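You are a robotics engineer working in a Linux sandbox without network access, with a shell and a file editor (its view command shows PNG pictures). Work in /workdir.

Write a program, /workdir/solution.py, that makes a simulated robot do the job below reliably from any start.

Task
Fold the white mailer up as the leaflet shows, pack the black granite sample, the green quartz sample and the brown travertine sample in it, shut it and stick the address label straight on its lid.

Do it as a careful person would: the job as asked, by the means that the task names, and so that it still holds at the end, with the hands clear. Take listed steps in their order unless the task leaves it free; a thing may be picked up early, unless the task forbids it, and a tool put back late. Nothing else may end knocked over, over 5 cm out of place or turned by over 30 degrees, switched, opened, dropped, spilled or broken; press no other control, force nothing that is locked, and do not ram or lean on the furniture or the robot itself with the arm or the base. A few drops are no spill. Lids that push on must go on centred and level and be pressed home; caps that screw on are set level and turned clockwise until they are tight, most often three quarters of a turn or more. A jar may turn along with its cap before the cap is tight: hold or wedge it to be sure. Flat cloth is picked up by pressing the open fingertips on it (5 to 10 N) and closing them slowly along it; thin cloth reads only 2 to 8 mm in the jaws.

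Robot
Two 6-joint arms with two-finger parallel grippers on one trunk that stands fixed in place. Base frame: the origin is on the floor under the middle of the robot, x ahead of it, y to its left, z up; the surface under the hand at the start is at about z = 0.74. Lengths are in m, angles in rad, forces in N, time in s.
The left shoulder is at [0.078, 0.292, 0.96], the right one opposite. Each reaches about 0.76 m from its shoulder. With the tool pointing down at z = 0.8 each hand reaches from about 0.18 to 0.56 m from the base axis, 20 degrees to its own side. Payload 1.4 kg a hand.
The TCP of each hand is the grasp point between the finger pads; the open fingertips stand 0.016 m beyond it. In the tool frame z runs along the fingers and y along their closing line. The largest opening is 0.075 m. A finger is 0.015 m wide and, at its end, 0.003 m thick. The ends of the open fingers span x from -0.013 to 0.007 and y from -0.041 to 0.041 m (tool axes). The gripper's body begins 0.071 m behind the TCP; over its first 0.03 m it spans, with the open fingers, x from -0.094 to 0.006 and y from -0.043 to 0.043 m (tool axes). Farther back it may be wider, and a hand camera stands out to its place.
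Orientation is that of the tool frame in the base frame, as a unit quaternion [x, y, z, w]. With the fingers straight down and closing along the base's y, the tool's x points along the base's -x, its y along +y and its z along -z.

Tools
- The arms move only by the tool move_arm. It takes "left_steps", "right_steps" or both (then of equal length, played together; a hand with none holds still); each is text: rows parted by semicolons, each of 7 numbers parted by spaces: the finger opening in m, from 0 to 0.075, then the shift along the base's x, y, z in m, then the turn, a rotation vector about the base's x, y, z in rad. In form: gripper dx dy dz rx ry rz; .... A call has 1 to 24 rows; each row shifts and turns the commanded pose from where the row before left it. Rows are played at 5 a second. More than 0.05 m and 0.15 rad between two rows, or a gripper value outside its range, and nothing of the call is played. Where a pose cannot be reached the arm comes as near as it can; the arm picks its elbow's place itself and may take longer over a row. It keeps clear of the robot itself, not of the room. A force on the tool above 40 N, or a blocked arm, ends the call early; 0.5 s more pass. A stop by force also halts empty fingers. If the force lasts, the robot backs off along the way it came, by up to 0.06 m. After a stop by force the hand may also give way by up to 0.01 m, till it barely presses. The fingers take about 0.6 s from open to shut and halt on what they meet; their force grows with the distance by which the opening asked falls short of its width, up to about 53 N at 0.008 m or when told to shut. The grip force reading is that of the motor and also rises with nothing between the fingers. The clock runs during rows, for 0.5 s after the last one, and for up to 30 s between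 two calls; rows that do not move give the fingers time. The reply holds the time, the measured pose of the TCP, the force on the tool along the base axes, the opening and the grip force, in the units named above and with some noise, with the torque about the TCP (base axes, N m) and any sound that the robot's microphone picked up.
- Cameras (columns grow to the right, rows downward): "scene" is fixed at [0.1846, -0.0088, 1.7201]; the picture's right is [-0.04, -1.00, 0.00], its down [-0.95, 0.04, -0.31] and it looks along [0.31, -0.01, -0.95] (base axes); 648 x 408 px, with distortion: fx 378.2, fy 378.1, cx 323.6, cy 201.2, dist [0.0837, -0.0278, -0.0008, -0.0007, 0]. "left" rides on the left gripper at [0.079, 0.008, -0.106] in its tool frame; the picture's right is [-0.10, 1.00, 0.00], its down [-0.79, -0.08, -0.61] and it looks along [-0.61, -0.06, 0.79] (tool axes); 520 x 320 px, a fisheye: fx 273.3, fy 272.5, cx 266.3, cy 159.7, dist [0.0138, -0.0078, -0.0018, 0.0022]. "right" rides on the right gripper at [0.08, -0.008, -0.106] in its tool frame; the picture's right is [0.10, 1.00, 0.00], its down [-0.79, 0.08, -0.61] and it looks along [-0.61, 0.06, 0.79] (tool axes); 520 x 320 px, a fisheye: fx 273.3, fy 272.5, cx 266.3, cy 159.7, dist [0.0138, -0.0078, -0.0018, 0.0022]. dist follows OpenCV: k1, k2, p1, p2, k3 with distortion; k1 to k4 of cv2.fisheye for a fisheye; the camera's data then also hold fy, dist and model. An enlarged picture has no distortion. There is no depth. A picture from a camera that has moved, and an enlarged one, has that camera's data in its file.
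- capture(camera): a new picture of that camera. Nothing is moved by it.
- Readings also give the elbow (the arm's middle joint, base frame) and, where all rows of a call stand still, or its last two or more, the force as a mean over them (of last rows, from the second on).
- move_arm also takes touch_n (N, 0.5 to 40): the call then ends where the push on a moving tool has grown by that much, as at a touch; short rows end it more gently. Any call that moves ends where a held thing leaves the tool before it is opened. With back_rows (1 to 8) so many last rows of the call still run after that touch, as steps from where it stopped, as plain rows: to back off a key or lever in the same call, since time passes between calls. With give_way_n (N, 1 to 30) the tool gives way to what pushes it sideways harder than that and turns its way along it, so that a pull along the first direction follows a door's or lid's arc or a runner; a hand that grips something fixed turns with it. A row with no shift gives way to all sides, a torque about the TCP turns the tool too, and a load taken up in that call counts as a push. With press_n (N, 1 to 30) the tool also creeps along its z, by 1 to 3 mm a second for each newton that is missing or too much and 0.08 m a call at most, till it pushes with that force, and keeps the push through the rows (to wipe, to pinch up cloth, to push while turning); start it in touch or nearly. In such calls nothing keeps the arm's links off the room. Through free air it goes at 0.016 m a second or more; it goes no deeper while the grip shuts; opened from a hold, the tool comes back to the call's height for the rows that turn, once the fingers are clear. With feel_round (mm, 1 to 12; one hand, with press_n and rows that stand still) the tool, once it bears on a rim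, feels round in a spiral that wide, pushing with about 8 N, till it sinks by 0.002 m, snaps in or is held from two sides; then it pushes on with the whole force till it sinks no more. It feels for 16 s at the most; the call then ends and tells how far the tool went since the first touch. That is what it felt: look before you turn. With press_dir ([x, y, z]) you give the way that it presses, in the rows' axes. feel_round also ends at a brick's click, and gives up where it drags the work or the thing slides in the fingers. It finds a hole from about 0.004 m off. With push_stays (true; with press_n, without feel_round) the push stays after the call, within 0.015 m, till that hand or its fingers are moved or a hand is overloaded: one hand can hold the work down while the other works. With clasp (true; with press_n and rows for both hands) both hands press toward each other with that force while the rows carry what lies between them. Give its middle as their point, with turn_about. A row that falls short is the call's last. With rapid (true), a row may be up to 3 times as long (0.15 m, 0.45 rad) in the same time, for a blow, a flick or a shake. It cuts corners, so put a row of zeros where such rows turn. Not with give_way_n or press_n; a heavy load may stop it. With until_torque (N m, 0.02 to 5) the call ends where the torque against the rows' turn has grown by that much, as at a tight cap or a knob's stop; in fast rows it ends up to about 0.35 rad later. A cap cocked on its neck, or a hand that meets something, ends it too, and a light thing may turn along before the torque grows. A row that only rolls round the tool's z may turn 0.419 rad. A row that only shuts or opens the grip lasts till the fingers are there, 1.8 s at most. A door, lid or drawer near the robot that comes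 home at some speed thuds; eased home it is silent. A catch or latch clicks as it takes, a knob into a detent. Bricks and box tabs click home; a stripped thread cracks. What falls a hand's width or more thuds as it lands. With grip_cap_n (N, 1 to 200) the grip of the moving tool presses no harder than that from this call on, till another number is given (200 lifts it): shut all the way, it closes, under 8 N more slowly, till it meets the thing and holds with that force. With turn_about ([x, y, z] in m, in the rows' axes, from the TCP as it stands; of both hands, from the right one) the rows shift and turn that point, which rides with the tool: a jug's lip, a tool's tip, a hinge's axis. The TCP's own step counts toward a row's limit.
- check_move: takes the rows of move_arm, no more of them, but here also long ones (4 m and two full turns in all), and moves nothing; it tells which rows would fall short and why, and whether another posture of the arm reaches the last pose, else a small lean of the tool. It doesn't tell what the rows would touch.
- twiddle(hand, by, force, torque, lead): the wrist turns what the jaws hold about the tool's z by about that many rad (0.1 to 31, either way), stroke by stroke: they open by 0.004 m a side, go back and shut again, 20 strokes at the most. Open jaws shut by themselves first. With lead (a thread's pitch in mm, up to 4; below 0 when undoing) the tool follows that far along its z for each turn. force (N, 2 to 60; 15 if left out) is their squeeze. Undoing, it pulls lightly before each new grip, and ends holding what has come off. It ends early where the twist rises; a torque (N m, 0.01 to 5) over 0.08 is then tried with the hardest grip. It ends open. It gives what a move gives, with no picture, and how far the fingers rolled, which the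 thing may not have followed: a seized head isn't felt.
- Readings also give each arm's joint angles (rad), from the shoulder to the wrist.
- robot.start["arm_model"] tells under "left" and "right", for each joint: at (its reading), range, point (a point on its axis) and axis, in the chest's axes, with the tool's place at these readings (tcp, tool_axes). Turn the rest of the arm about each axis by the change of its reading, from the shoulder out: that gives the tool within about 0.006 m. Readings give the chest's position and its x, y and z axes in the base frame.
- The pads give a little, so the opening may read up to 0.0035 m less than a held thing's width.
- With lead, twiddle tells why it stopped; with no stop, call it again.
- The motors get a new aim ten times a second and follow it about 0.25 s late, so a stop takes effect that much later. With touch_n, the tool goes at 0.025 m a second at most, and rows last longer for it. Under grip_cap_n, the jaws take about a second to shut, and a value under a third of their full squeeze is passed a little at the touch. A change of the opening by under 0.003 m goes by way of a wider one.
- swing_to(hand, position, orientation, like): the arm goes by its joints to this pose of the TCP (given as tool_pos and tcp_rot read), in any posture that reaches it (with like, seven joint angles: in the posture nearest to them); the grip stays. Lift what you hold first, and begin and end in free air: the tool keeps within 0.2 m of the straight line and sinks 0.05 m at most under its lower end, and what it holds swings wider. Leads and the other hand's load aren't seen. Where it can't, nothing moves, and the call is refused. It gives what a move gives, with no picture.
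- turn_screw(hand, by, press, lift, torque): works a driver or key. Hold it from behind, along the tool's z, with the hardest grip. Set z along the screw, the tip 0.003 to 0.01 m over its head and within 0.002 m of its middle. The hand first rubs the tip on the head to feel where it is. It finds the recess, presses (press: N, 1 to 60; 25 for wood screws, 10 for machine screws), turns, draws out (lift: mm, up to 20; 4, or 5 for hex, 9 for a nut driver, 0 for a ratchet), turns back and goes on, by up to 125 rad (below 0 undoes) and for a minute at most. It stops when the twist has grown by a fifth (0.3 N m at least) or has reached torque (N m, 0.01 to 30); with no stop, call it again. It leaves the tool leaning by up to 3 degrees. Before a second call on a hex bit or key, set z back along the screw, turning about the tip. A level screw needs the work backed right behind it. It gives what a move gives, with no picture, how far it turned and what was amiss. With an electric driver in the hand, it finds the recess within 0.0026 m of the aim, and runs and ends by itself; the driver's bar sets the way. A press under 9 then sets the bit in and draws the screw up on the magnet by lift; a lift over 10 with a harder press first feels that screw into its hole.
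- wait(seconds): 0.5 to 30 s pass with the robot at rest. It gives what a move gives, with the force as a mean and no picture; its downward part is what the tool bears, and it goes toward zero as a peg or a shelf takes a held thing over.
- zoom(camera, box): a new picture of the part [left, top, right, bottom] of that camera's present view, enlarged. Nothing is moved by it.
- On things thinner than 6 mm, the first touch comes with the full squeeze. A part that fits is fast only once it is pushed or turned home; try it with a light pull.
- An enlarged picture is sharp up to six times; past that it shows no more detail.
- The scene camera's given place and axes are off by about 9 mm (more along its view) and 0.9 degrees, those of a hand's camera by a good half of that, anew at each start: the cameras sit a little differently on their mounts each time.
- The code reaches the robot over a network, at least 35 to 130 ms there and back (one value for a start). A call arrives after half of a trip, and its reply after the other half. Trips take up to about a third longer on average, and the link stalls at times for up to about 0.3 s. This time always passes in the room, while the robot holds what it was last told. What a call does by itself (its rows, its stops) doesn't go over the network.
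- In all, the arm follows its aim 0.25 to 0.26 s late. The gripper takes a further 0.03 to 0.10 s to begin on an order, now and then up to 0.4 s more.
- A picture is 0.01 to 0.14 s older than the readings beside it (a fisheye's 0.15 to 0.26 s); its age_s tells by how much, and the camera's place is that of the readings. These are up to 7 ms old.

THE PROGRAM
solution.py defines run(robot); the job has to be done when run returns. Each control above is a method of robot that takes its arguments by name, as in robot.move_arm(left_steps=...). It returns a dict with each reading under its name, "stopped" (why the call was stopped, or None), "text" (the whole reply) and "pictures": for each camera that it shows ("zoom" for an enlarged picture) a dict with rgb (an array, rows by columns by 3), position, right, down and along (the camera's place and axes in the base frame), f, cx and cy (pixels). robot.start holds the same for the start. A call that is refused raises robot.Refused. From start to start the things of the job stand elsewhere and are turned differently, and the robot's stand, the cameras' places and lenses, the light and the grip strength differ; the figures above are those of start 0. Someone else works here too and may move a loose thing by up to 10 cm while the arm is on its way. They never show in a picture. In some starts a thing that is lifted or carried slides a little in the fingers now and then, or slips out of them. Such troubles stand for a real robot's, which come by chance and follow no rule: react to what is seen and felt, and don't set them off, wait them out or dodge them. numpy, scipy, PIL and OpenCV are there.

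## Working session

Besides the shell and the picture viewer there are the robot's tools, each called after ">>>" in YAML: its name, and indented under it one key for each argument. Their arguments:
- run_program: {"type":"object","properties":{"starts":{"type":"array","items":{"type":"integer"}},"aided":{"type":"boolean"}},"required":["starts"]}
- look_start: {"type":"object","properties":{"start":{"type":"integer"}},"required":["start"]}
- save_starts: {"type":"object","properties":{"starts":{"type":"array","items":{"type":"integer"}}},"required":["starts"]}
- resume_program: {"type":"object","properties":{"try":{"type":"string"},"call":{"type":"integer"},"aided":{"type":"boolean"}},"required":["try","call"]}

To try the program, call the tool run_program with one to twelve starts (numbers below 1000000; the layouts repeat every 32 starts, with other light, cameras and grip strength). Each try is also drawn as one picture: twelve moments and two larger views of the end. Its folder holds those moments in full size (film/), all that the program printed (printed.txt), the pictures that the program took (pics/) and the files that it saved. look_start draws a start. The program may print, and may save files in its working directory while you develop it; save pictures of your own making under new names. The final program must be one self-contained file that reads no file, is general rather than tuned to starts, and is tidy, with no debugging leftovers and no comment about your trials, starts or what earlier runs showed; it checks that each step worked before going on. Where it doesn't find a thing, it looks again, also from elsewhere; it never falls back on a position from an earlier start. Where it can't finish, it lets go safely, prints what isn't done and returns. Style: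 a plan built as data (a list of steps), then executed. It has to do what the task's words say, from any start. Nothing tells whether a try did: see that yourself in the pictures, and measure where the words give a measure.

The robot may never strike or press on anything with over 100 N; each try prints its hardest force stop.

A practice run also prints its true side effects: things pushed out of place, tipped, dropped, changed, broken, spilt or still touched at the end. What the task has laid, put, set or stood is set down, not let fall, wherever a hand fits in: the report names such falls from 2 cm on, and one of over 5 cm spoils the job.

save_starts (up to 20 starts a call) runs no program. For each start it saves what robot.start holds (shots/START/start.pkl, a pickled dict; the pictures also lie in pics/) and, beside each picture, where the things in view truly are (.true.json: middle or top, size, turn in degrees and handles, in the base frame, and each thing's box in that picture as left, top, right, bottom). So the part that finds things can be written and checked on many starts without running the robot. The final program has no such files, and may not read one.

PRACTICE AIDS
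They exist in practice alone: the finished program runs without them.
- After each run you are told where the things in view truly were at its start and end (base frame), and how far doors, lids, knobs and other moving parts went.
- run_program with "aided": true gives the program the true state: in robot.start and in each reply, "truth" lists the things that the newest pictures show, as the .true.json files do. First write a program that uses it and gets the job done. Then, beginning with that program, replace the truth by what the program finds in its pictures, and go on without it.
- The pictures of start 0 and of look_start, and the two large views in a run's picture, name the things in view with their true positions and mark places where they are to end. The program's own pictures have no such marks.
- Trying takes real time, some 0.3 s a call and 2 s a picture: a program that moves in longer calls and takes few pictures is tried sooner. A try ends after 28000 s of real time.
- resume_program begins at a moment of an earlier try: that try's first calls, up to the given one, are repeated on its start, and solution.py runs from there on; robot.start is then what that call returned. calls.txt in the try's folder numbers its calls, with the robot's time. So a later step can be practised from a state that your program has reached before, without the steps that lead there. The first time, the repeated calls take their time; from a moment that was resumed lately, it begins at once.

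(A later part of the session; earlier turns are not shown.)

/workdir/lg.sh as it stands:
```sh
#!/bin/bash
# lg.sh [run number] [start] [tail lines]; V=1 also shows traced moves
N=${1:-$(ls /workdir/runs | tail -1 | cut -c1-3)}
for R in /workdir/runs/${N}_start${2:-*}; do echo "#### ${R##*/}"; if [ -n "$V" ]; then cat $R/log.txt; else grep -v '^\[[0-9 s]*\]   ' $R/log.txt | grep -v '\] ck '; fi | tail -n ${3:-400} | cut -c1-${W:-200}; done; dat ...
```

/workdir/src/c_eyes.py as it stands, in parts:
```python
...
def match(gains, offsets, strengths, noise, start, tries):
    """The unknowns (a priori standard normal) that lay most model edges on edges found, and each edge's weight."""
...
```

View /tmp/m.png

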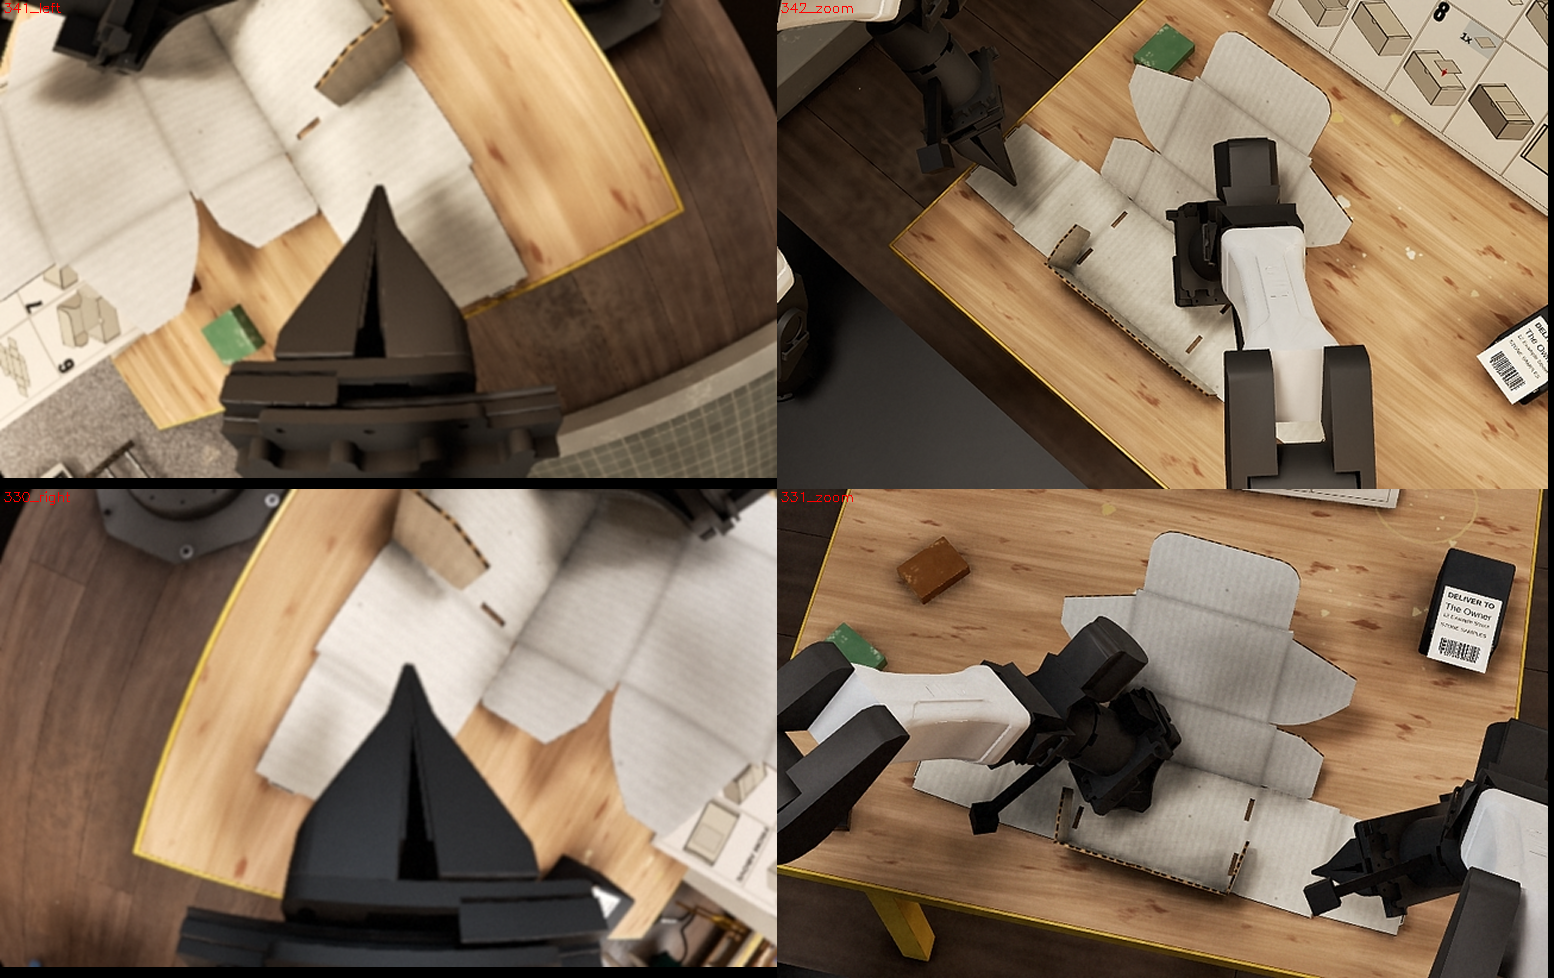

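```bash
cd /workdir; V=1 ./lg.sh 094 12 | sed -n '/== 42/,/TROUBLE/p' | head -60 | tail -36 | cut -c1-200; V=1 ./lg.sh 094 3 | sed -n '/== 42/,/== 43/p' | tail -22 | cut -c1-200
```

```text
[258 388s]   T  (393 -70 742) (-96 0 0) front=74 back=65 flap=2? LBE=82 LFE=80
[259 389s]     R (293 -184 754) d (-0 -0 -1 0 0 -0) F (-0 0 1) g0.0
[259 389s]   T  (393 -70 742) (-96 0 0) front=74 back=65 flap=2? LBE=82 LFE=80
[260 393s]     R (359 -122 760) d (2 -2 -1 -0 -0 0) F (-3 -2 2) g0.0
[260 393s]   T  (393 -70 742) (-96 0 0) front=75 back=59 flap=2? LBE=82 LFE=80 RFE=58
[262 402s]     R (356 -181 755) d (2 -1 -1 -0 0 -0) F (2 -0 -1) g0.0
[262 402s]   T  (392 -71 742) (-96 0 0) front=74 back=59 flap=2? LBE=82 LFE=80 RFE=34
[263 404s]     R (337 -220 846) d (1 -2 -2 0 1 -0) F (-2 1 -1) g0.0
[263 404s]   T  (392 -71 742) (-96 0 0) front=71 back=59 flap=2? LBE=82 LFE=80 RFE=44
[265 404s] look r 0.68  (392 -71 -96) front=71 back=59 flap=2 LBE=82 LFE=80 RFE=44 | err (0 -3 -0) front:+5 RFE:-43 1.6s
[265 404s] TROUBLE the right front ear has not stayed in fold_ear:202 require:11
[270 418s] == 42 fold_ear right front
[271 428s]     L (392 -58 816) d (-0 1 3 0 -0 -0) F (1 -1 2) g0.0
[271 428s]   T  (392 -71 742) (-96 0 0) front=71 back=59 flap=2? LBE=82 LFE=80 RFE=44
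[273 428s] look l 0.72  (392 -71 -96) front=71 back=59 flap=2 LBE=82 LFE=80 RFE=44 | err (-1 -3 -0) LT:-4 RT:-4? RFE:-44 0.2s
[274 430s]     L (392 -59 812) d (-1 0 -1 -0 0 -0) F (-2 2 1) g0.0
[274 430s]   T  (392 -71 742) (-96 0 0) front=71 back=59 flap=2? LBE=82 LFE=80 RFE=44
[275 431s]     L (393 -59 755) d (-0 -0 -0 -0 0 -0) F (-0 1 1) g0.0
[275 431s]   T  (392 -71 742) (-96 0 0) front=71 back=59 flap=2? LBE=82 LFE=80 RFE=44
[276 432s]     L (392 -59 754) d (-0 -0 -1 0 0 0) F (-1 2 2) g0.0
[276 432s]   T  (392 -71 742) (-96 0 0) front=71 back=59 flap=2? LBE=82 LFE=80 RFE=44
[277 433s]     L (392 -60 745) d (0 0 0 0 0 0) F (1 -2 1) g0.0
[277 433s]   T  (393 -72 742) (-96 0 0) front=71 back=59 flap=2? LBE=82 LFE=80 RFE=44
[278 435s]     L (395 -66 742) d (2 -5 -3 -2 0 -0) F (-0 5 18) g0.0
[278 435s]   T  (396 -77 742) (-96 0 0) front=71 back=60 flap=2? LBE=82 LFE=80 RFE=44
[279 438s]     R (275 -220 844) d (-0 -1 -0 0 0 0) F (2 -2 -1) g0.0
[279 438s]   T  (396 -78 742) (-96 0 0) front=71 back=59 flap=2? LBE=82 LFE=80 RFE=44
[281 438s] look r 0.65  (396 -78 -96) front=71 back=59 flap=2 LBE=82 LFE=80 RFE=44 | err (-2 -3 -0) LT:-4 RFE:-43 0.2s
[282 439s]     R (278 -226 843) d (-0 1 -0 0 0 0) F (0 -1 -1) g0.0
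[282 439s]   T  (396 -78 742) (-96 0 0) front=71 back=59 flap=2? LBE=82 LFE=80 RFE=44
[283 440s]     R (295 -190 764) d (1 1 1 -0 -0 -0) F (0 0 2) g0.0
[283 440s]   T  (396 -78 742) (-96 0 0) front=71 back=59 flap=2? LBE=82 LFE=80 RFE=44
[284 441s]     R (294 -192 755) d (-1 -0 -0 -0 0 -0) F (0 0 2) g0.0
[284 441s]   T  (396 -78 742) (-96 0 0) front=71 back=59 flap=2? LBE=82 LFE=80 RFE=44
[285 445s]     R (359 -129 759) d (2 -2 -2 -0 -1 0) F (1 0 1) g0.0
[285 445s]   T  (396 -78 742) (-96 0 0) front=71 back=59 flap=2? LBE=82 LFE=80 RFE=143
[180 304s]     L (406 90 744) d (0 0 0 -0 -0 -0) F (1 0 2) g0.0
[180 304s]   T  (411 77 742) (-89 0 0) front=73 back=65 flap=3? LBE=83 LFE=83
[181 307s]     L (405 90 741) d (-1 -0 -2 -0 0 -0) F (-2 7 22) g0.0
[181 307s]   T  (411 77 742) (-89 0 0) front=73 back=65 flap=3? LBE=83 LFE=83
[182 310s]     R (309 -82 845) d (-1 1 1 -0 -0 0) F (3 1 -1) g0.0
[182 310s]   T  (411 76 742) (-89 0 0) front=73 back=65 flap=3? LBE=83 LFE=83
[184 310s] look r 0.82  (411 76 -89) front=73 back=65 flap=3 LBE=83 LFE=83 | err (-5 -0 -0)  0.2s
[185 311s]     R (309 -83 844) d (-1 -0 -0 -0 0 -0) F (0 0 -0) g0.0
[185 311s]   T  (411 76 742) (-89 0 0) front=73 back=65 flap=3? LBE=83 LFE=83
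[186 312s]     R (322 -47 763) d (1 -0 -1 0 -0 -0) F (1 -0 1) g0.0
[186 312s]   T  (411 76 742) (-89 0 0) front=73 back=65 flap=3? LBE=83 LFE=83
[187 313s]     R (322 -47 756) d (-0 -1 0 -0 0 -0) F (-2 -0 1) g0.0
[187 313s]   T  (411 76 742) (-89 0 0) front=73 back=65 flap=3? LBE=83 LFE=83
[188 316s]     R (378 23 760) d (1 -2 0 -1 -1 0) F (-3 -2 0) g0.0
[188 316s]   T  (411 76 742) (-89 0 0) front=72 back=62 flap=3? LBE=83 LFE=83 RFE=138
[190 326s]     R (382 -35 755) d (1 -0 -1 -0 1 -0) F (3 1 -2) g0.0
[190 326s]   T  (411 76 742) (-89 0 0) front=72 back=62 flap=3? LBE=83 LFE=83 RFE=82
[191 327s]     R (369 -74 846) d (-0 1 -1 -0 1 -0) F (-0 -1 -1) g0.0
[191 327s]   T  (411 76 742) (-89 0 0) front=72 back=62 flap=3? LBE=83 LFE=83 RFE=82
[193 327s] look r 0.78  (411 76 -89) front=72 back=62 flap=3 LBE=83 LFE=83 RFE=82 | err (-4 -1 -0)  1.8s
[194 330s] ck 43
[194 330s] == 43 fold_ear right back
```

```bash
cd /workdir; cat > dev/bx.py <<'E'
"""bx.py run start from to : compact trace with hand positions in the true box frame"""
import sys,re,numpy as np
run,st,a,b=sys.argv[1:5]; B=None; last=''; pend=[]
def nums(s): return [float(x) for x in s.split()]
for l in open(f'/workdir/runs/{run}_start{st}/log.txt'):
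    m=re.match(r'\[(\d+) (\d+)s\] (.*)',l)
    if not m: continue
    n=int(m[1]); t=m[3]; show=int(a)<=n<=int(b)
    h=re.match(r'\s+([LR]) \((.*?)\) d \((.*?)\) F \((.*?)\) g(.*)',t); T=re.match(r'\s+T\s+\((.*?)\) \((.*?)\) ?(.*)',t)
    if h: pend.append(h); continue
    if T:
        p=np.array(nums(T[1])); e=nums(T[2]); y=np.radians(e[0]); Rm=np.array([[np.cos(y),np.sin(y),0],[-np.sin(y),np.cos(y),0],[0,0,1]]); f=lambda v:' '.join('%d'%round(x) for x in v)
        s=' '.join('%s(%s) d(%s) F(%s) g%s'%(h[1],f(Rm@(np.array(nums(h[2]))-[p[0],p[1],741.5])),f(np.r_[Rm@nums(h[3])[:3],np.linalg.norm(nums(h[3])[3:])]),f(Rm@nums(h[4])),h[5].replace('.0','')) for h in pend); pend=[]
        cur=dict(x.rstrip('?').split('=') for x in T[3].split()); cur['P']=T[1]+' '+T[2]
        if show:
            ch=[k+'='+v for k,v in cur.items() if not last or (k=='P' and np.abs(np.array(nums(v))-nums(last['P'])).max()>1.5) or (k!='P' and abs(float(v)-float(last.get(k,0)))>1.5)]
            print(n,s,'|',*ch); last={**cur,**({k:last[k] for k in cur if k in last and k+'='+cur[k] not in ch} if last else {})}
    elif show and not t.startswith('ck'): print(n,re.sub(r'\) [a-zA-Z=0-9 -]+\| err',') err',t)[:150])
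E
python3 dev/bx.py 094 4 305 358
```

```text
305 R(153 -20 98) d(1 1 0 0) F(0 1 2) g59.8 | front=73 back=66 LBE=83 LFE=74 RO=48 RT=2 RI=2 RBE=80 RFE=81 P=365 114 742 -95 0 0
306 R(196 -34 138) d(1 0 -1 0) F(-1 3 -2) g59.8 |
308 look r 0.65  (365 114 -95) err (-5 4 1)  1.0s
309 == 51 lock_side right
310 L(-18 -8 94) d(0 -1 -6 0) F(0 1 -1) g0 |
311 L(-89 -5 92) d(0 1 0 0) F(-1 -1 0) g36 |
313 look l 0.72  (365 114 -95) err (-5 3 1) RI:-5 0.3s
314 L(-89 -5 92) d(0 0 0 0) F(-1 1 1) g36 |
315 L(-89 -5 32) d(0 1 1 0) F(0 0 2) g36 |
316 L(-90 -5 30) d(0 0 0 0) F(0 -2 2) g36 |
317 L(-90 -4 20) d(0 0 0 0) F(-1 0 -1) g36 | front=79
318 L(-91 16 20) d(-1 9 0 3) F(-2 -6 15) g36.4 | front=93 P=367 111 742 -95 0 0
319 L(-91 16 20) d(0 7 -1 2) F(-1 -7 14) g36 | P=371 109 742 -95 0 0
320 L(-90 17 20) d(2 8 0 2) F(-1 -7 14) g36 | P=376 107 742 -96 0 0
321 L(-90 18 20) d(3 10 1 3) F(0 -6 15) g36 | P=378 106 742 -96 0 0
322 R(71 30 116) d(0 -1 1 1) F(0 0 0) g32 | P=380 105 742 -96 0 0
324 look r 0.72  (380 105 -96) err (-5 4 0) LFE:+15 3.2s
325 R(77 39 112) d(0 0 -1 0) F(-1 1 0) g32 | back=64 P=384 103 742 -96 0 0
326 R(77 40 52) d(0 0 -1 1) F(-1 0 1) g32 | RO=44 RFE=88
327 R(74 39 52) d(1 -1 -2 1) F(2 -2 1) g2 | RBE=90
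328 R(73 17 44) d(2 3 0 1) F(-2 3 0) g2 |
329 L(-86 17 24) d(9 11 3 4) F(-1 -6 23) g2.4 | back=90 LBE=87 LFE=88 P=387 101 742 -97 0 0
330 L(-86 19 26) d(0 0 0 0) F(0 -1 5) g2 | LFE=86 RFE=85 P=389 100 742 -97 0 0
330 TROUBLE stopped in row 5 (left hand): the force on the tool passed its limit at 43 N (the readings are from after the  lock_side:288 brace_walls:275 p
330 L(-86 19 26) d(0 0 0 0) F(0 -1 5) g2 R(74 16 46) d(3 7 2 2) F(0 2 0) g2 |
332 R(73 15 44) d(0 -1 0 0) F(0 2 0) g16 | RBE=85
333 R(73 -6 118) d(-1 -2 -3 1) F(0 1 -1) g16 |
334 L(-83 19 28) d(1 1 1 1) F(0 1 2) g16 | front=87 back=70 LBE=83 LFE=80 RBE=80 RFE=83 P=387 103 742 -99 0 0
335 L(-85 -4 96) d(0 -4 -6 1) F(-1 1 -2) g16 | LFE=74 RFE=81
336 R(511 -16 180) d(0 0 2 1) F(-2 -3 -1) g16 | front=79
337 L(-280 -143 178) d(-1 -1 0 1) F(0 2 -1) g16 |
338 look  0.88  (386 102 -99) err (-5 4 1)  6.7s
338 == 50 raise_side right
338 == 51 lock_side right
339 L(-88 2 92) d(1 0 1 1) F(0 1 -2) g36 |
341 look l 0.72  (386 102 -99) err (-5 4 1) RI:-4? 0.2s
342 L(-89 2 92) d(0 1 0 0) F(0 0 2) g36 |
343 L(-90 1 32) d(-1 0 0 0) F(0 -3 3) g36 |
344 L(-89 1 30) d(0 0 -1 0) F(-1 -1 2) g36 |
345 L(-90 9 22) d(0 0 0 0) F(0 2 -1) g36 | front=82
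346 L(-88 25 20) d(0 6 -2 2) F(-3 -7 12) g36.4 | front=93 LFE=78 P=388 101 742 -99 0 0
347 L(-88 25 20) d(0 6 -2 2) F(-1 -4 13) g36.4 |
348 L(-88 26 20) d(1 6 -1 2) F(-1 -6 13) g36 | P=393 99 742 -99 0 0
349 L(-88 27 22) d(2 12 0 4) F(-1 -6 16) g36 | back=68 P=398 97 742 -99 0 0
350 R(75 29 112) d(0 1 0 0) F(-3 2 0) g32 | RFE=88
352 look r 0.69  (398 97 -99) err (-6 4 1) LFE:+7 RFE:-4 3.1s
353 R(77 39 114) d(-1 0 1 0) F(3 -1 1) g32 |
354 R(78 41 56) d(0 0 2 0) F(1 0 1) g32 |
355 R(74 41 56) d(1 -1 1 0) F(2 -1 0) g2 | RBE=90 P=399 95 742 -100 0 0
356 R(74 17 48) d(0 3 4 1) F(0 1 1) g2 | back=90 P=401 95 742 -100 0 0
357 L(-84 28 24) d(6 7 2 3) F(0 1 14) g2 | LBE=90 LFE=91
358 L(-84 30 26) d(0 0 0 0) F(0 -3 9) g2 | LFE=89 P=403 95 742 -100 0 0
358 TROUBLE stopped in row 8 (left hand): the force on the tool passed its limit at 46 N (the readings are from after the  lock_side:288 brace_walls:275 p
358 L(-84 30 26) d(0 0 0 0) F(0 -3 9) g2 R(74 17 50) d(0 4 5 1) F(0 1 -1) g2 |
```

```bash
cd /workdir; cat dev/s051.py dev/s052.py | cut -c1-330; ls runs | sed -n '48,58p' | tr '\n' ' '; grep -v '^$' runs/052_start12/printed.txt | head -40 | cut -c1-220
```

```text
import sys; sys.path.insert(0,'/workdir/dev')
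from s047 import *
from mon import monitor
def backup(D,h,w0,e0=78):
    a=D.a; M=D.M()
    def G(th,e=94,spin=0): return M.pose@tool(h,Mailer(np.eye(4),{'back':th,'right back ear':e}).point('right back ear',106,101,0),0,max(-50,-50+(92-th)*0.9),spin)
    off=hover(D,h,G(w0,(e0+90)/2),50,32); a.go(h,off@G(w0,(e0+90)/2),step=12); a.go(h,*[off@G(w0,94)]*4,gap=0,grip_cap_n=200); D.box('gripped ear'); D.hand(h)
    for th in (w0+12,85,92,97):
        a.go(h,off@G(th),step=6); D.box('th %d'%th); D.hand(h)
def brace(D,h,w0,t=45,pa=12):
    a=D.a; M=D.M()
    def G(th,dz=0,u=83):
        p=Mailer(np.eye(4),{'front':th,'right front ear':90}).point('right front ear',80+pa,-125.5,0); p[0]=u
        return M.pose@shift(0,0,dz)@tool(h,p,0,-t,0)@shift(-6,0,84)
    off=hover(D,h,G(w0,0,86),65,36,120); a.go(h,off@G(w0,15,86),step=15); D.box('around'); D.hand(h)
    a.go(h,off@G(w0,-20,86),touch_n=7); D.box('landed'); D.hand(h); print('  landed at',f1((a.pose(h)-G(w0,0,86))[:3,3]))
    S=a.aim[h]@inverse(G(w0,0,86))
    for th in (w0+10,88,93):
        a.go(h,S@G(th,0,83),step=4,press_n=10,press_dir=[0,0,-1]); D.box('drag %d'%th); D.hand(h); print('   ',f1((inverse(D.M().pose)@a.pose(h))[:3,3]))
    a.press(h,14); D.box('pressing'); D.hand(h)
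def shut(D,h):
    a=D.a; a.jaws(h,0); D.box('shut'); a.press(h,16); D.box('braced'); D.hand(h)
def seat(D,h,off):
    a=D.a; M=D.M()
    def Q(hh,t=25,v=-5): return off@M.pose@tool(h,(80,v,hh),0,-t,0)
    for g in (16,12,10,7):
        a.go(h,*[Q(23)@shift(0,0,0)]*3,gap=g); D.box('g %d'%g); D.hand(h)
049_start12 050_start12 051_start12 052_start12 053_start12 054_start12 055_start12 056_start12 057_start12 058_start12 059_start12 cat: dev/s052.py: No such file or directory
```

```bash
cd /workdir; python3 dev/bx.py 094 0 205 236; echo; python3 dev/bx.py 094 1 236 266
```

```text
205 L(-85 28 18) d(2 6 -2 2) F(-5 -5 13) g36.3 | front=93 back=66 LBE=81 LFE=91 RO=48 RT=5 RI=3 RBE=82 RFE=83 P=395 -81 742 -94 0 0
206 L(-86 29 18) d(4 4 -2 1) F(-4 -5 10) g36.2 | P=398 -84 742 -95 0 0
207 L(-85 29 18) d(5 5 -2 1) F(-5 -5 15) g36.2 |
208 R(77 48 114) d(0 0 1 0) F(0 -2 0) g31.7 |
210 look r 0.75  (399 -84 -95) err (4 -1 0) RFE:+6? 2.9s
211 R(82 52 112) d(0 -1 0 0) F(1 -1 0) g31.7 |
212 R(82 54 52) d(0 0 0 0) F(0 0 0) g31.7 | RO=46 RFE=88
213 R(79 54 50) d(1 -1 -1 0) F(1 -2 1) g2.1 | RBE=90
214 R(80 29 44) d(2 3 2 1) F(1 1 3) g2.1 |
215 L(-81 31 18) d(5 3 1 2) F(-1 -2 14) g2.2 | back=91 LBE=89
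216 L(-81 31 18) d(4 3 0 2) F(-4 -5 19) g2.2 |
217 R(79 29 42) d(0 2 1 1) F(0 1 0) g22.1 | RBE=87
218 R(79 -13 132) d(0 -1 -2 0) F(0 0 -2) g22.1 |
219 R(292 -27 106) d(0 0 0 0) F(-2 -1 0) g74.7 | P=400 -84 742 -95 0 0
221 look r 0.70  (400 -84 -95) err (3 -1 -0)  2.5s
222 R(291 -25 110) d(0 1 0 0) F(-1 -2 -1) g74.7 |
223 R(257 0 56) d(-2 1 2 1) F(-1 -2 0) g74.7 |
224 R(259 1 54) d(0 0 0 0) F(0 -1 0) g74.7 |
225 R(60 -3 68) d(2 2 0 0) F(1 3 2) g74.7 | LO=2 RO=90 RT=68 RI=22 RBE=90 RFE=90 P=402 -83 742 -94 0 0
226 R(59 0 54) d(-3 4 2 1) F(1 -1 4) g74.7 | front=91 RT=64 RI=44
227 R(57 0 42) d(-6 5 1 2) F(0 0 2) g57.9 | RI=61
228 R(63 -1 34) d(-5 5 1 1) F(1 -1 1) g46.2 | RI=76
229 R(69 -1 28) d(-4 4 0 1) F(-3 3 0) g34.4 | RT=66 RI=89
230 R(74 -2 26) d(0 3 0 1) F(-1 2 2) g23.8 | RI=99
231 R(79 -1 26) d(-1 4 -1 1) F(-2 2 -1) g13.9 | RI=109
232 R(81 -1 26) d(1 3 -1 1) F(0 -1 0) g8.3 | RI=114
233 R(80 5 24) d(-1 -2 -2 0) F(0 -2 0) g10.9 | RT=63
234 R(81 8 14) d(0 0 0 0) F(0 2 1) g10.9 | LFE=89 RT=66
235 R(81 7 10) d(0 0 -4 0) F(4 -7 27) g11 | RT=69 RI=110
235 TROUBLE the right side has not clicked home lock_side:302 require:11
235 L(-81 30 18) d(-1 1 0 1) F(1 -2 18) g2.2 R(81 7 10) d(0 0 0 0) F(4 -7 27) g11 |

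236 L(-91 -9 92) d(-2 -1 1 1) F(1 2 -1) g36 | front=71 back=64 flap=2 LBE=82 LFE=82 RO=48 RT=2 RBE=82 RFE=82 P=421 -41 742 -91 0 0
238 look l 0.71  (421 -41 -91) err (-5 4 1)  0.2s
239 L(-91 -7 92) d(-1 1 0 1) F(0 2 0) g36 |
240 L(-91 -7 34) d(0 1 2 1) F(1 0 1) g36 |
241 L(-90 -7 30) d(1 1 0 0) F(0 0 1) g36 |
242 L(-90 -5 22) d(0 0 0 0) F(0 1 0) g36 | front=74
243 L(-86 14 20) d(1 6 -2 2) F(-4 -3 9) g36.2 | front=89 LFE=89
244 L(-88 21 20) d(1 6 -3 2) F(-3 -4 13) g36.2 | front=93 P=422 -43 742 -91 0 0
245 L(-88 20 18) d(4 4 -3 1) F(-4 -7 16) g36.2 | P=426 -45 742 -92 0 0
246 L(-87 22 18) d(4 5 -2 1) F(-4 -5 14) g36.2 |
247 R(73 42 114) d(-1 -1 0 0) F(3 -3 -1) g31.8 |
249 look r 0.76  (426 -45 -92) err (-5 4 1)  3.0s
250 R(78 48 112) d(1 1 -1 0) F(2 -3 0) g31.8 |
251 R(77 49 54) d(1 1 1 0) F(0 0 1) g31.8 | RO=46 RFE=88
252 R(73 47 52) d(1 0 0 0) F(1 -2 2) g2 | RBE=89
253 R(73 23 46) d(1 5 3 1) F(1 1 2) g2 | back=90
254 L(-86 22 20) d(3 3 0 1) F(-3 -2 15) g2.2 | LBE=90 LFE=91 P=428 -46 742 -92 0 0
255 L(-86 22 18) d(3 3 0 1) F(-2 -3 18) g2.2 |
256 R(74 20 44) d(1 2 2 1) F(0 1 1) g22 | RBE=86
257 R(73 -20 134) d(0 3 -1 1) F(0 1 -2) g22 |
258 R(287 -40 106) d(1 -2 -1 0) F(-2 -2 1) g74.8 |
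260 look r 0.62  (428 -46 -91) err (-5 5 0)  2.6s
261 R(285 -35 110) d(-1 1 0 0) F(0 -2 0) g74.8 |
262 R(251 -8 56) d(-3 3 1 0) F(1 0 0) g74.8 |
263 R(254 -13 52) d(0 -2 -2 0) F(0 2 0) g74.8 |
264 R(55 -13 68) d(3 -2 0 0) F(1 1 3) g74.6 | RO=90 RT=68 RI=22 RBE=90 RFE=90
265 R(57 -14 64) d(-2 2 11 2) F(12 -7 24) g74.2 | LFE=88 RI=25 P=432 -43 742 -89 0 0
266 R(49 -14 70) d(0 0 0 0) F(5 -3 15) g60 | RT=66 P=434 -42 742 -88 0 0
266 TROUBLE stopped in row 4 (right hand): the force on the tool passed its limit at 46 N (the readings are from after the lock_side:294 go:248 move:46 mo
266 L(-85 24 22) d(-5 2 3 2) F(0 1 5) g2.2 R(49 -14 70) d(0 0 0 0) F(5 -3 15) g60 |
```

```bash
cd /workdir; ls runs/052_start12 runs/054_start12 | head -20; cat runs/052_start12/log.txt 2>/dev/null | head -50 | cut -c1-200; cat dev/s055.py | cut -c1-300
```

```text
runs/052_start12:
calls.txt
film
film.png
log.txt
pics
printed.txt
solution.py

runs/054_start12:
calls.txt
film
film.png
log.txt
pics
printed.txt
solution.py
      ! brace:15 L body 1 LFE
   around t=304 (389 -60 742) (-88 0 0) e1 back=65 front=73 LBE=73 LFE=73 LW=-1 lid=-1 RBE=78? RFE=76? RI=1 RO=45? RT=1?
 L (387 27 773) d (-1 -0 -0) (0 -0 0) F (-1 -0 2) g35.9
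      ! brace:16 L body -11 LFE L fing -1 LO
   landed t=306 (389 -60 742) (-88 0 0) e1 back=65 front=76 LBE=73 LFE=73 LW=-1 lid=-1 RBE=78? RFE=76? RI=1 RO=45? RT=1?
 L (390 27 767) d (0 0 0) (-0 0 0) F (0 -0 -0) g35.9
  landed at (2 1 9)
   drag 83 t=307 (389 -60 742) (-88 0 0) e1 back=65 front=91 LBE=73 LFE=80 LW=-1 lid=-1 RBE=78? RFE=76? RI=1 RO=45? RT=1?
 L (409 24 765) d (6 -1 -2) (-0 -2 1) F (-1 3 8) g36.2
    (-83 22 24)
      ! brace:19 L body 2 LFE
   drag 88 t=308 (390 -62 742) (-89 0 0) e1 back=64 front=93 LBE=73 LFE=80 LW=-1 lid=-1 RBE=78? RFE=76? RI=1 RO=45? RT=1?
 L (414 24 764) d (5 -0 -3) (0 -2 0) F (-6 5 16) g36.5
    (-85 26 22)
      ! brace:19 L body -0 LFE
   drag 93 t=309 (392 -63 742) (-89 0 0) e1 back=64 front=93 LBE=73 LFE=80 LW=-1 lid=-1 RBE=78? RFE=76? RI=1 RO=45? RT=1?
 L (417 22 763) d (2 -2 -3) (-0 -1 -0) F (-7 4 14) g36.2
    (-84 27 22)
      ! brace:20 L body 1 LFE
   pressing t=312 (393 -63 742) (-89 0 0) e1 back=64 front=93 LBE=73 LFE=80 LW=-1 lid=-1 RBE=78? RFE=76? RI=1 RO=45? RT=1?
 L (418 21 763) d (0 0 0) (-0 0 0) F (-6 4 18) g36.5
   gripped ear t=318 (393 -67 742) (-91 0 0) e1 back=63 front=93? LBE=73 LFE=78 LW=-1? lid=-1? RBE=90 RFE=88 RI=1? RO=45 RT=1
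 R (443 -145 794) d (-2 -4 -0) (-1 1 1) F (-3 -1 1) g2.2
   th 77 t=320 (393 -67 742) (-91 0 0) e1 back=74 front=93? LBE=73 LFE=78 LW=-1? lid=-1? RBE=90 RFE=88 RI=1? RO=45 RT=1
 R (433 -145 793) d (-1 -4 1) (-2 0 1) F (-2 -1 4) g2.2
   th 85 t=322 (394 -67 742) (-91 0 0) e1 back=82 front=93? LBE=73 LFE=78 LW=-1? lid=-1? RBE=90 RFE=88 RI=1? RO=45 RT=1
 R (428 -145 791) d (1 -4 1) (-2 -0 1) F (-2 0 7) g2.2
   th 92 t=324 (394 -67 742) (-91 0 0) e1 back=88 front=93? LBE=73 LFE=78 LW=-1? lid=-1? RBE=90 RFE=88 RI=1? RO=45 RT=1
 R (422 -145 789) d (1 -4 2) (-2 -1 0) F (-6 0 10) g2.2
   th 97 t=324 (394 -67 742) (-91 0 0) e1 back=89 front=93? LBE=73 LFE=78 LW=-1? lid=-1? RBE=90 RFE=88 RI=1? RO=45 RT=1
 R (421 -145 788) d (4 -3 4) (-2 -1 0) F (-5 -1 10) g2.2
      ! shut:22 L body 0 LFE
   shut t=326 (398 -66 742) (-92 0 0) e0 back=89 front=93? LBE=91 LFE=92 LW=-1? lid=-1? RBE=88 RFE=85 RI=1? RO=44 RT=1
      ! shut:22 L body -4 LFE
   braced t=328 (398 -66 742) (-92 0 0) e1 back=89 front=93? LBE=91 LFE=92 LW=-1? lid=-1? RBE=88 RFE=85 RI=1? RO=44 RT=1
 L (423 10 765) d (0 0 0) (-0 0 -0) F (-2 -1 17) g2.2
   R off t=331 (400 -65 742) (-91 0 0) e0 back=89 front=90 LBE=90 LFE=91 LO=1 LW=-1 lid=-1? RBE=85? RFE=85? RI=1 RO=44? RT=1
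   outside t=338 (401 -65 742) (-91 0 0) e0 back=89 front=90 LBE=90 LFE=91 LO=1 LW=-1 lid=-1? RBE=85? RFE=85? RI=1 RO=44? RT=1
 R (392 -297 806) d (0 0 0) (0 -0 0) F (2 -1 -0) g75.1
   (125, 122, 25) t=340 (401 -65 742) (-91 0 0) e1 back=89 front=90 LBE=90 LFE=91 LO=1 LW=-1 lid=-1? RBE=85? RFE=85? RI=2 RO=44? RT=2
   (88, 132, 20) t=341 (401 -65 742) (-91 0 0) e1 back=89 front=90 LBE=90 LFE=91 LO=1 LW=-1? lid=-1? RBE=85? RFE=85? RI=2 RO=85 RT=2
   (55, 125, 20) t=343 (401 -64 742) (-90 0 0) e1 back=89 front=90? LBE=90 LFE=91 LO=1 LW=-1? lid=-1? RBE=85? RFE=90 RI=13 RO=90 RT=16
   (33, 106, 20) t=344 (402 -64 742) (-90 0 0) e1 back=89? front=90? LBE=90 LFE=91 LO=1 LW=-1? lid=-1? RBE=90 RFE=90 RI=14 RO=90 RT=47
   (22, 80, 20) t=345 (402 -64 742) (-90 0 0) e1 back=89? front=90 LBE=90 LFE=91 LO=1 LW=-1? lid=-1? RBE=90 RFE=90 RI=11 RO=90 RT=78
   th 200 t=347 (402 -64 742) (-90 0 0) e1 back=89? front=90 LBE=90 LFE=91 LO=1 LW=-1? lid=-1? RBE=90 RFE=90 RI=11 RO=90 RT=99
   th 220 t=348 (402 -64 742) (-90 0 0) e1 back=89? front=90 LBE=90 LFE=90 LO=1 LW=-1? lid=-1? RBE=90 RFE=90 RI=28 RO=90 RT=99
   th 235 t=349 (402 -64 742) (-90 0 0) e0 back=89? front=90 LBE=90 LFE=90 LO=1 LW=-1? lid=-1? RBE=90 RFE=90 RI=46 RO=90 RT=99
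   th 248 t=350 (402 -64 742) (-90 0 0) e0 back=89? front=90 LBE=90 LFE=90 LO=1 LW=-1? lid=-1? RBE=90 RFE=90 RI=58 RO=90 RT=99
   th 254 t=352 (402 -64 742) (-90 0 0) e1 back=89? front=90 LBE=90 LFE=90 LO=1 LW=-1? lid=-1? RBE=90 RFE=90 RI=64 RO=90 RT=98
 R (398 -134 768) d (4 6 4) (2 -1 0) F (-2 -1 6) g25.4
import sys; sys.path.insert(0,'/workdir/dev')
from s051 import *
def seat(D,h,off):
    a=D.a; M=D.M()
    def Q(hh,t=32,v=6): return off@M.pose@tool(h,(80,v,hh),0,-t,0)
    a.go(h,*[Q(25,25,-5)]*2,gap=14,grip_cap_n=200); a.go(h,*[Q(25,25,-5)]*4,gap=0); D.box('squeezed'); D.hand(h)
    a.go(h,Q(25),Q(25),gap=11,step=8); D.box('guide'); a.go(h,Q(-5),touch_n=7); D.box('touch'); D.hand(h)
    a.press(h,18); D.box('pressed'); D.hand(h)
```

```bash
cd /workdir; V=1 ./lg.sh 094 1 | grep -E '^\[(25[4-9]|26[0-6]) .*   T ' | cut -c1-170; V=1 ./lg.sh 094 0 | grep -E '^\[(22[4-9]|23[0-5]) .*   T ' | cut -c1-170;  python3 dev/bx.py 094 3 268 286; ls runs/094_start1/film runs/094_start0/pics | tail -30 | tr '\n' ' '; grep -A14 'th 254' runs/054_start12/log.txt | cut -c1-170; grep -E 'outside|, 20\) |th 2' -A1 runs/054_start12/log.txt | head -30 | cut -c1-170
```

```text
[254 455s]   T  (428 -46 742) (-92 0 0) front=93? back=91 flap=2? LBE=90 LFE=91 RO=45 RT=2 RBE=90 RFE=88
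[255 457s]   T  (428 -46 742) (-92 0 0) front=93? back=91 flap=2? LBE=90 LFE=91 RO=45 RT=2 RBE=90 RFE=88
[256 459s]   T  (428 -46 742) (-92 0 0) front=93? back=91 flap=2? LBE=90 LFE=91 RO=45 RT=2 RBE=86 RFE=88
[257 460s]   T  (428 -46 742) (-91 0 0) front=92 back=91 flap=2? LBE=90 LFE=91 RO=45? RT=2 RBE=86? RFE=88?
[258 464s]   T  (428 -46 742) (-91 0 0) front=92 back=91 flap=2? LBE=90 LFE=91 RO=45? RT=2? RBE=86? RFE=88?
[261 467s]   T  (428 -46 742) (-91 0 0) front=92 back=91 flap=2? LBE=90 LFE=91 RO=45? RT=2? RBE=86? RFE=88?
[262 468s]   T  (428 -46 742) (-91 0 0) front=92 back=91 flap=2? LBE=90 LFE=91 RO=45? RT=2 RBE=86? RFE=88?
[263 469s]   T  (428 -46 742) (-91 0 0) front=92 back=91 flap=2? LBE=90 LFE=91 RO=45? RT=2? RBE=86? RFE=88?
[264 475s]   T  (429 -46 742) (-91 0 0) front=92? back=90 flap=2? LBE=90 LFE=91 RO=90 RT=68 RI=22 RBE=90 RFE=90
[265 476s]   T  (432 -43 742) (-89 0 0) front=92? back=91 flap=2? LBE=90 LFE=88 RO=90 RT=67 RI=25 RBE=90 RFE=90
[266 477s]   T  (434 -42 742) (-88 0 0) front=92 back=90 flap=2? LBE=89 LFE=88 RO=90 RT=66 RI=26 RBE=90 RFE=90
[266 477s]   T  (434 -42 742) (-88 0 0) front=92 back=90 flap=2? LBE=89 LFE=88 RO=90 RT=66 RI=26 RBE=90 RFE=90
[224 407s]   T  (400 -84 742) (-95 0 0) front=92 back=91 LBE=89 LFE=90 RO=45? RT=5 RI=3 RBE=87? RFE=87?
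[225 412s]   T  (402 -83 742) (-94 0 0) front=92? back=91? LO=2 LBE=89 LFE=90 RO=90 RT=68 RI=22 RBE=90 RFE=90
[226 414s]   T  (402 -83 742) (-94 0 0) front=91 back=91? LO=2 LBE=89 LFE=90 RO=90 RT=64 RI=44 RBE=90 RFE=90
[227 415s]   T  (402 -84 742) (-94 0 0) front=91 back=91? LO=2 LBE=89 LFE=90 RO=90 RT=64 RI=61 RBE=90 RFE=90
[228 417s]   T  (402 -84 742) (-94 0 0) front=91 back=91? LO=2 LBE=89 LFE=90 RO=90 RT=65 RI=76 RBE=90 RFE=90
[229 418s]   T  (402 -84 742) (-94 0 0) front=91 back=91? LO=2 LBE=89 LFE=90 RO=90 RT=66 RI=89 RBE=90 RFE=90
[230 418s]   T  (402 -84 742) (-94 0 0) front=91 back=91? LO=2 LBE=89 LFE=90 RO=90 RT=66 RI=99 RBE=90 RFE=90
[231 419s]   T  (402 -84 742) (-94 0 0) front=91 back=91? LO=2 LBE=89 LFE=90 RO=90 RT=66 RI=109 RBE=90 RFE=90
[232 421s]   T  (402 -84 742) (-94 0 0) front=91? back=91 LO=2 LBE=89 LFE=90 RO=90 RT=66 RI=114 RBE=90 RFE=90
[233 423s]   T  (402 -84 742) (-94 0 0) front=91? back=91 LO=2 LBE=89 LFE=90 RO=90 RT=63 RI=115 RBE=90 RFE=90
[234 424s]   T  (402 -84 742) (-94 0 0) front=91? back=91 LBE=89 LFE=89 RO=90 RT=66 RI=113 RBE=90 RFE=90
[235 427s]   T  (402 -84 742) (-94 0 0) front=91? back=91 LBE=89 LFE=88 RO=90 RT=69 RI=110 RBE=90 RFE=90
[235 427s]   T  (402 -84 742) (-94 0 0) front=91? back=91 LBE=89 LFE=88 RO=90 RT=69 RI=110 RBE=90 RFE=90
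268 R(82 40 114) d(-2 0 0 0) F(3 -4 0) g31.9 | front=93 back=69 LBE=83 LFE=90 RO=44 RBE=82 RFE=82 P=431 67 742 -94 0 0
269 R(80 42 52) d(-1 0 -1 1) F(-1 -1 1) g31.9 | RFE=88
270 R(80 39 52) d(0 -1 -1 0) F(2 -2 2) g1.9 | RBE=90
271 R(79 19 46) d(0 3 2 1) F(-1 3 0) g1.9 | back=90
272 L(-82 27 20) d(4 1 0 1) F(1 -1 13) g2.2 | LBE=89
273 L(-82 27 18) d(3 1 -1 2) F(-1 -9 31) g2.2 |
274 R(81 15 44) d(1 1 0 1) F(0 -1 -1) g22 | RBE=86 P=433 67 742 -92 0 0
275 R(79 -24 134) d(0 1 -1 0) F(1 1 -2) g22 |
276 R(289 -48 108) d(-2 -1 0 1) F(-1 -2 0) g74.7 |
278 look r 0.71  (433 67 -92) err (-4 -0 -0) RT:+6? RI:-6 2.5s
279 R(291 -39 112) d(0 -1 -1 0) F(-1 -2 0) g74.7 |
280 R(260 -13 56) d(1 -1 0 0) F(0 -2 1) g74.7 |
281 R(258 -12 56) d(-1 0 0 0) F(1 2 0) g74.7 |
282 R(60 -9 70) d(3 3 1 1) F(4 -2 3) g74.7 | RO=90 RT=68 RI=21 RBE=90 RFE=90 P=435 68 742 -91 0 0
283 R(61 -10 66) d(-1 5 13 1) F(10 -5 25) g74.1 | LFE=86 RI=24 P=437 69 742 -90 0 0
284 R(57 -11 62) d(-9 5 21 3) F(12 -8 34) g58.6 | RT=66 RI=26
285 R(60 -10 70) d(0 0 0 0) F(5 -3 18) g71.6 | RT=64 RI=28 P=439 72 742 -89 0 0
285 TROUBLE stopped in row 2 (right hand): the force on the tool passed its limit at 42 N (the readings are from after the lock_side:294 go:248 move:46 mo
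285 L(-80 28 22) d(-6 3 3 2) F(0 0 4) g2.2 R(60 -10 70) d(0 0 0 0) F(5 -3 18) g71.6 |
257_zoom.json 257_zoom.png 274_scene.json 274_scene.png 281_zoom.json 281_zoom.png 284_left.json 284_left.png 285_zoom.json 285_zoom.png 295_right.json 295_right.png 296_zoom.json 296_zoom.png 300_scene.json 300_scene.png  runs/094_start1/film: 00_0s.png 01_7s.png 02_51s.png 03_75s.png 04_103s.png 05_131s.png 06_187s.png 07_240s.png 08_340s.png 09_429s.png 10_540s.png 11_543s.png 
```

```bash
cd /workdir; python3 dev/bx.py 094 10 303 349 | cut -c1-170; python3 dev/bx.py 094 1 274 300 | grep -E 'look|==' | cut -c1-170
```

```text
303 L(-89 5 92) d(-1 -2 0 0) F(0 3 -1) g36 | front=71 back=66 LBE=83 LFE=83 RO=48 RBE=82 RFE=83 P=384 119 742 -94 0 0
305 look l 0.69  (384 119 -94) err (8 1 -0) RI:-5 0.2s
306 L(-88 6 90) d(-1 -1 -1 0) F(0 -1 0) g36 |
307 L(-89 7 32) d(-1 1 0 0) F(-1 -1 2) g36 |
308 L(-88 7 30) d(-1 0 1 0) F(0 0 2) g36 |
309 L(-90 10 20) d(0 0 0 0) F(1 2 -2) g36 | front=76
310 L(-88 32 20) d(-2 10 0 3) F(-3 -3 13) g36.4 | front=93
311 L(-90 33 20) d(0 9 0 3) F(-1 -6 14) g36.4 | P=389 115 742 -95 0 0
312 L(-91 34 20) d(2 8 1 3) F(-2 -7 14) g36 | P=394 113 742 -95 0 0
313 L(-92 34 20) d(3 15 2 4) F(1 -1 11) g36 | P=399 111 742 -96 0 0
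314 R(72 40 116) d(0 -1 2 0) F(5 -2 0) g32.4 | RFE=88 P=402 110 742 -96 0 0
316 look r 0.58  (402 110 -96) err (9 2 0) front:-8? LFE:+8 RT:+4 RFE:-7 3.1s
317 R(78 56 112) d(-1 -1 -1 0) F(0 -1 0) g32.4 |
319 look r 0.56  (403 109 -96) err (10 2 1) front:-7? LFE:+9 RO:-4? RT:+4 RFE:-7? 0.2s
320 R(79 58 112) d(-1 0 -2 0) F(-3 1 0) g32.4 | P=404 109 742 -96 0 0
321 R(78 62 54) d(0 3 0 0) F(0 0 1) g32.4 | RO=45
322 R(76 61 54) d(1 2 0 0) F(1 -2 0) g2.2 | RBE=89
323 R(75 37 46) d(-1 6 4 1) F(-1 1 2) g2.2 | back=91
324 L(-85 36 24) d(8 7 2 4) F(0 -4 19) g2.5 | LBE=87 LFE=85 P=406 108 742 -95 0 0
325 L(-85 34 26) d(0 0 0 0) F(0 -4 10) g2.2 | RFE=84 P=408 109 742 -96 0 0
325 TROUBLE stopped in row 8 (left hand): the force on the tool passed its limit at 45 N (the readings are from after the  lock_side:288 brace_walls:275 p
325 L(-85 34 26) d(0 0 0 0) F(0 -4 10) g2.2 R(75 36 48) d(-1 9 6 2) F(0 0 0) g2.2 |
327 R(75 35 48) d(0 -1 0 0) F(1 -1 0) g16.2 | RBE=86
328 R(76 15 122) d(1 -2 -3 1) F(0 1 -2) g16.2 |
329 L(-85 38 26) d(1 2 1 1) F(0 -2 4) g15.8 | back=71 LBE=83 LFE=82 RBE=82 P=404 111 745 -98 -1 -2
330 L(-86 12 94) d(-1 -3 -7 1) F(1 0 -2) g16.2 | LFE=80 P=405 111 742 -98 0 0
331 R(520 -43 180) d(-2 0 2 1) F(-1 -2 0) g16.2 | front=78
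332 L(-271 -154 180) d(-1 0 1 1) F(1 0 0) g16.2 |
333 look  0.83  (405 111 -98) err (9 1 0) front:+45 RT:+4? RBE:+12? 6.6s
333 == 50 raise_side right
333 == 51 lock_side right
334 L(-89 64 74) d(0 -2 1 1) F(0 1 2) g36 |
336 look l 0.69  (405 111 -98) err (9 1 0) front:+46 RT:+4? RBE:+10? RFE:-4? 0.2s
337 L(-88 67 74) d(1 1 0 0) F(-1 -1 0) g36 |
338 L(-89 70 12) d(0 2 0 0) F(0 0 2) g36 | back=64 P=405 111 749 -98 -7 -0
339 L(-88 68 10) d(0 1 0 0) F(0 0 2) g36 |
340 L(-88 69 6) d(0 0 0 0) F(0 0 0) g36 | front=75 back=50 P=409 111 742 -99 0 0
341 L(-85 50 2) d(-1 20 -22 5) F(-1 2 7) g36 | front=54 back=52 LFE=76
342 L(-86 50 2) d(-1 20 -23 5) F(-1 0 12) g36 |
343 L(-85 57 2) d(0 21 -22 6) F(0 0 9) g36 | front=60 LFE=85
344 L(-82 65 0) d(3 30 -23 8) F(-1 -5 14) g36 | front=63 P=413 108 742 -96 0 0
345 R(77 37 114) d(-2 -1 0 0) F(4 -3 -1) g32 | LFE=83 P=416 106 742 -95 0 0
349 look r 0.29 FAILED (416 105 -94) err (-2 7 -4) back:+18 LFE:+7 RT:+4 RBE:+10 6.1s
349 TROUBLE the mailer is not in sight lock_side:288 brace_walls:268 approach:61 look:54 require:11
349 L(-83 65 0) d(0 2 0 0) F(-1 -1 10) g36 R(77 35 114) d(-2 -1 0 0) F(4 -3 -1) g32 |
276 look l 0.60  (429 -37 -91) err (-6 4 0) front:+7 RO:+34? RT:-33? RI:-8? RBE:+4? RFE:-67? 0.2s
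287 look r 0.76  (431 -39 -91) err (-6 5 0) LBE:+8 LFE:-5 RO:+34? RT:-33 RI:-8 RBE:+4 2.9s
300 look r 0.36 FAILED (431 -40 -92) err (-6 6 1) front:+5 back:-91 RO:+36? RT:-33? RI:-8? RBE:+12 5.3s
300 TROUBLE the mailer is not in sight lock_side:289 approach:61 look:54 require:11
```

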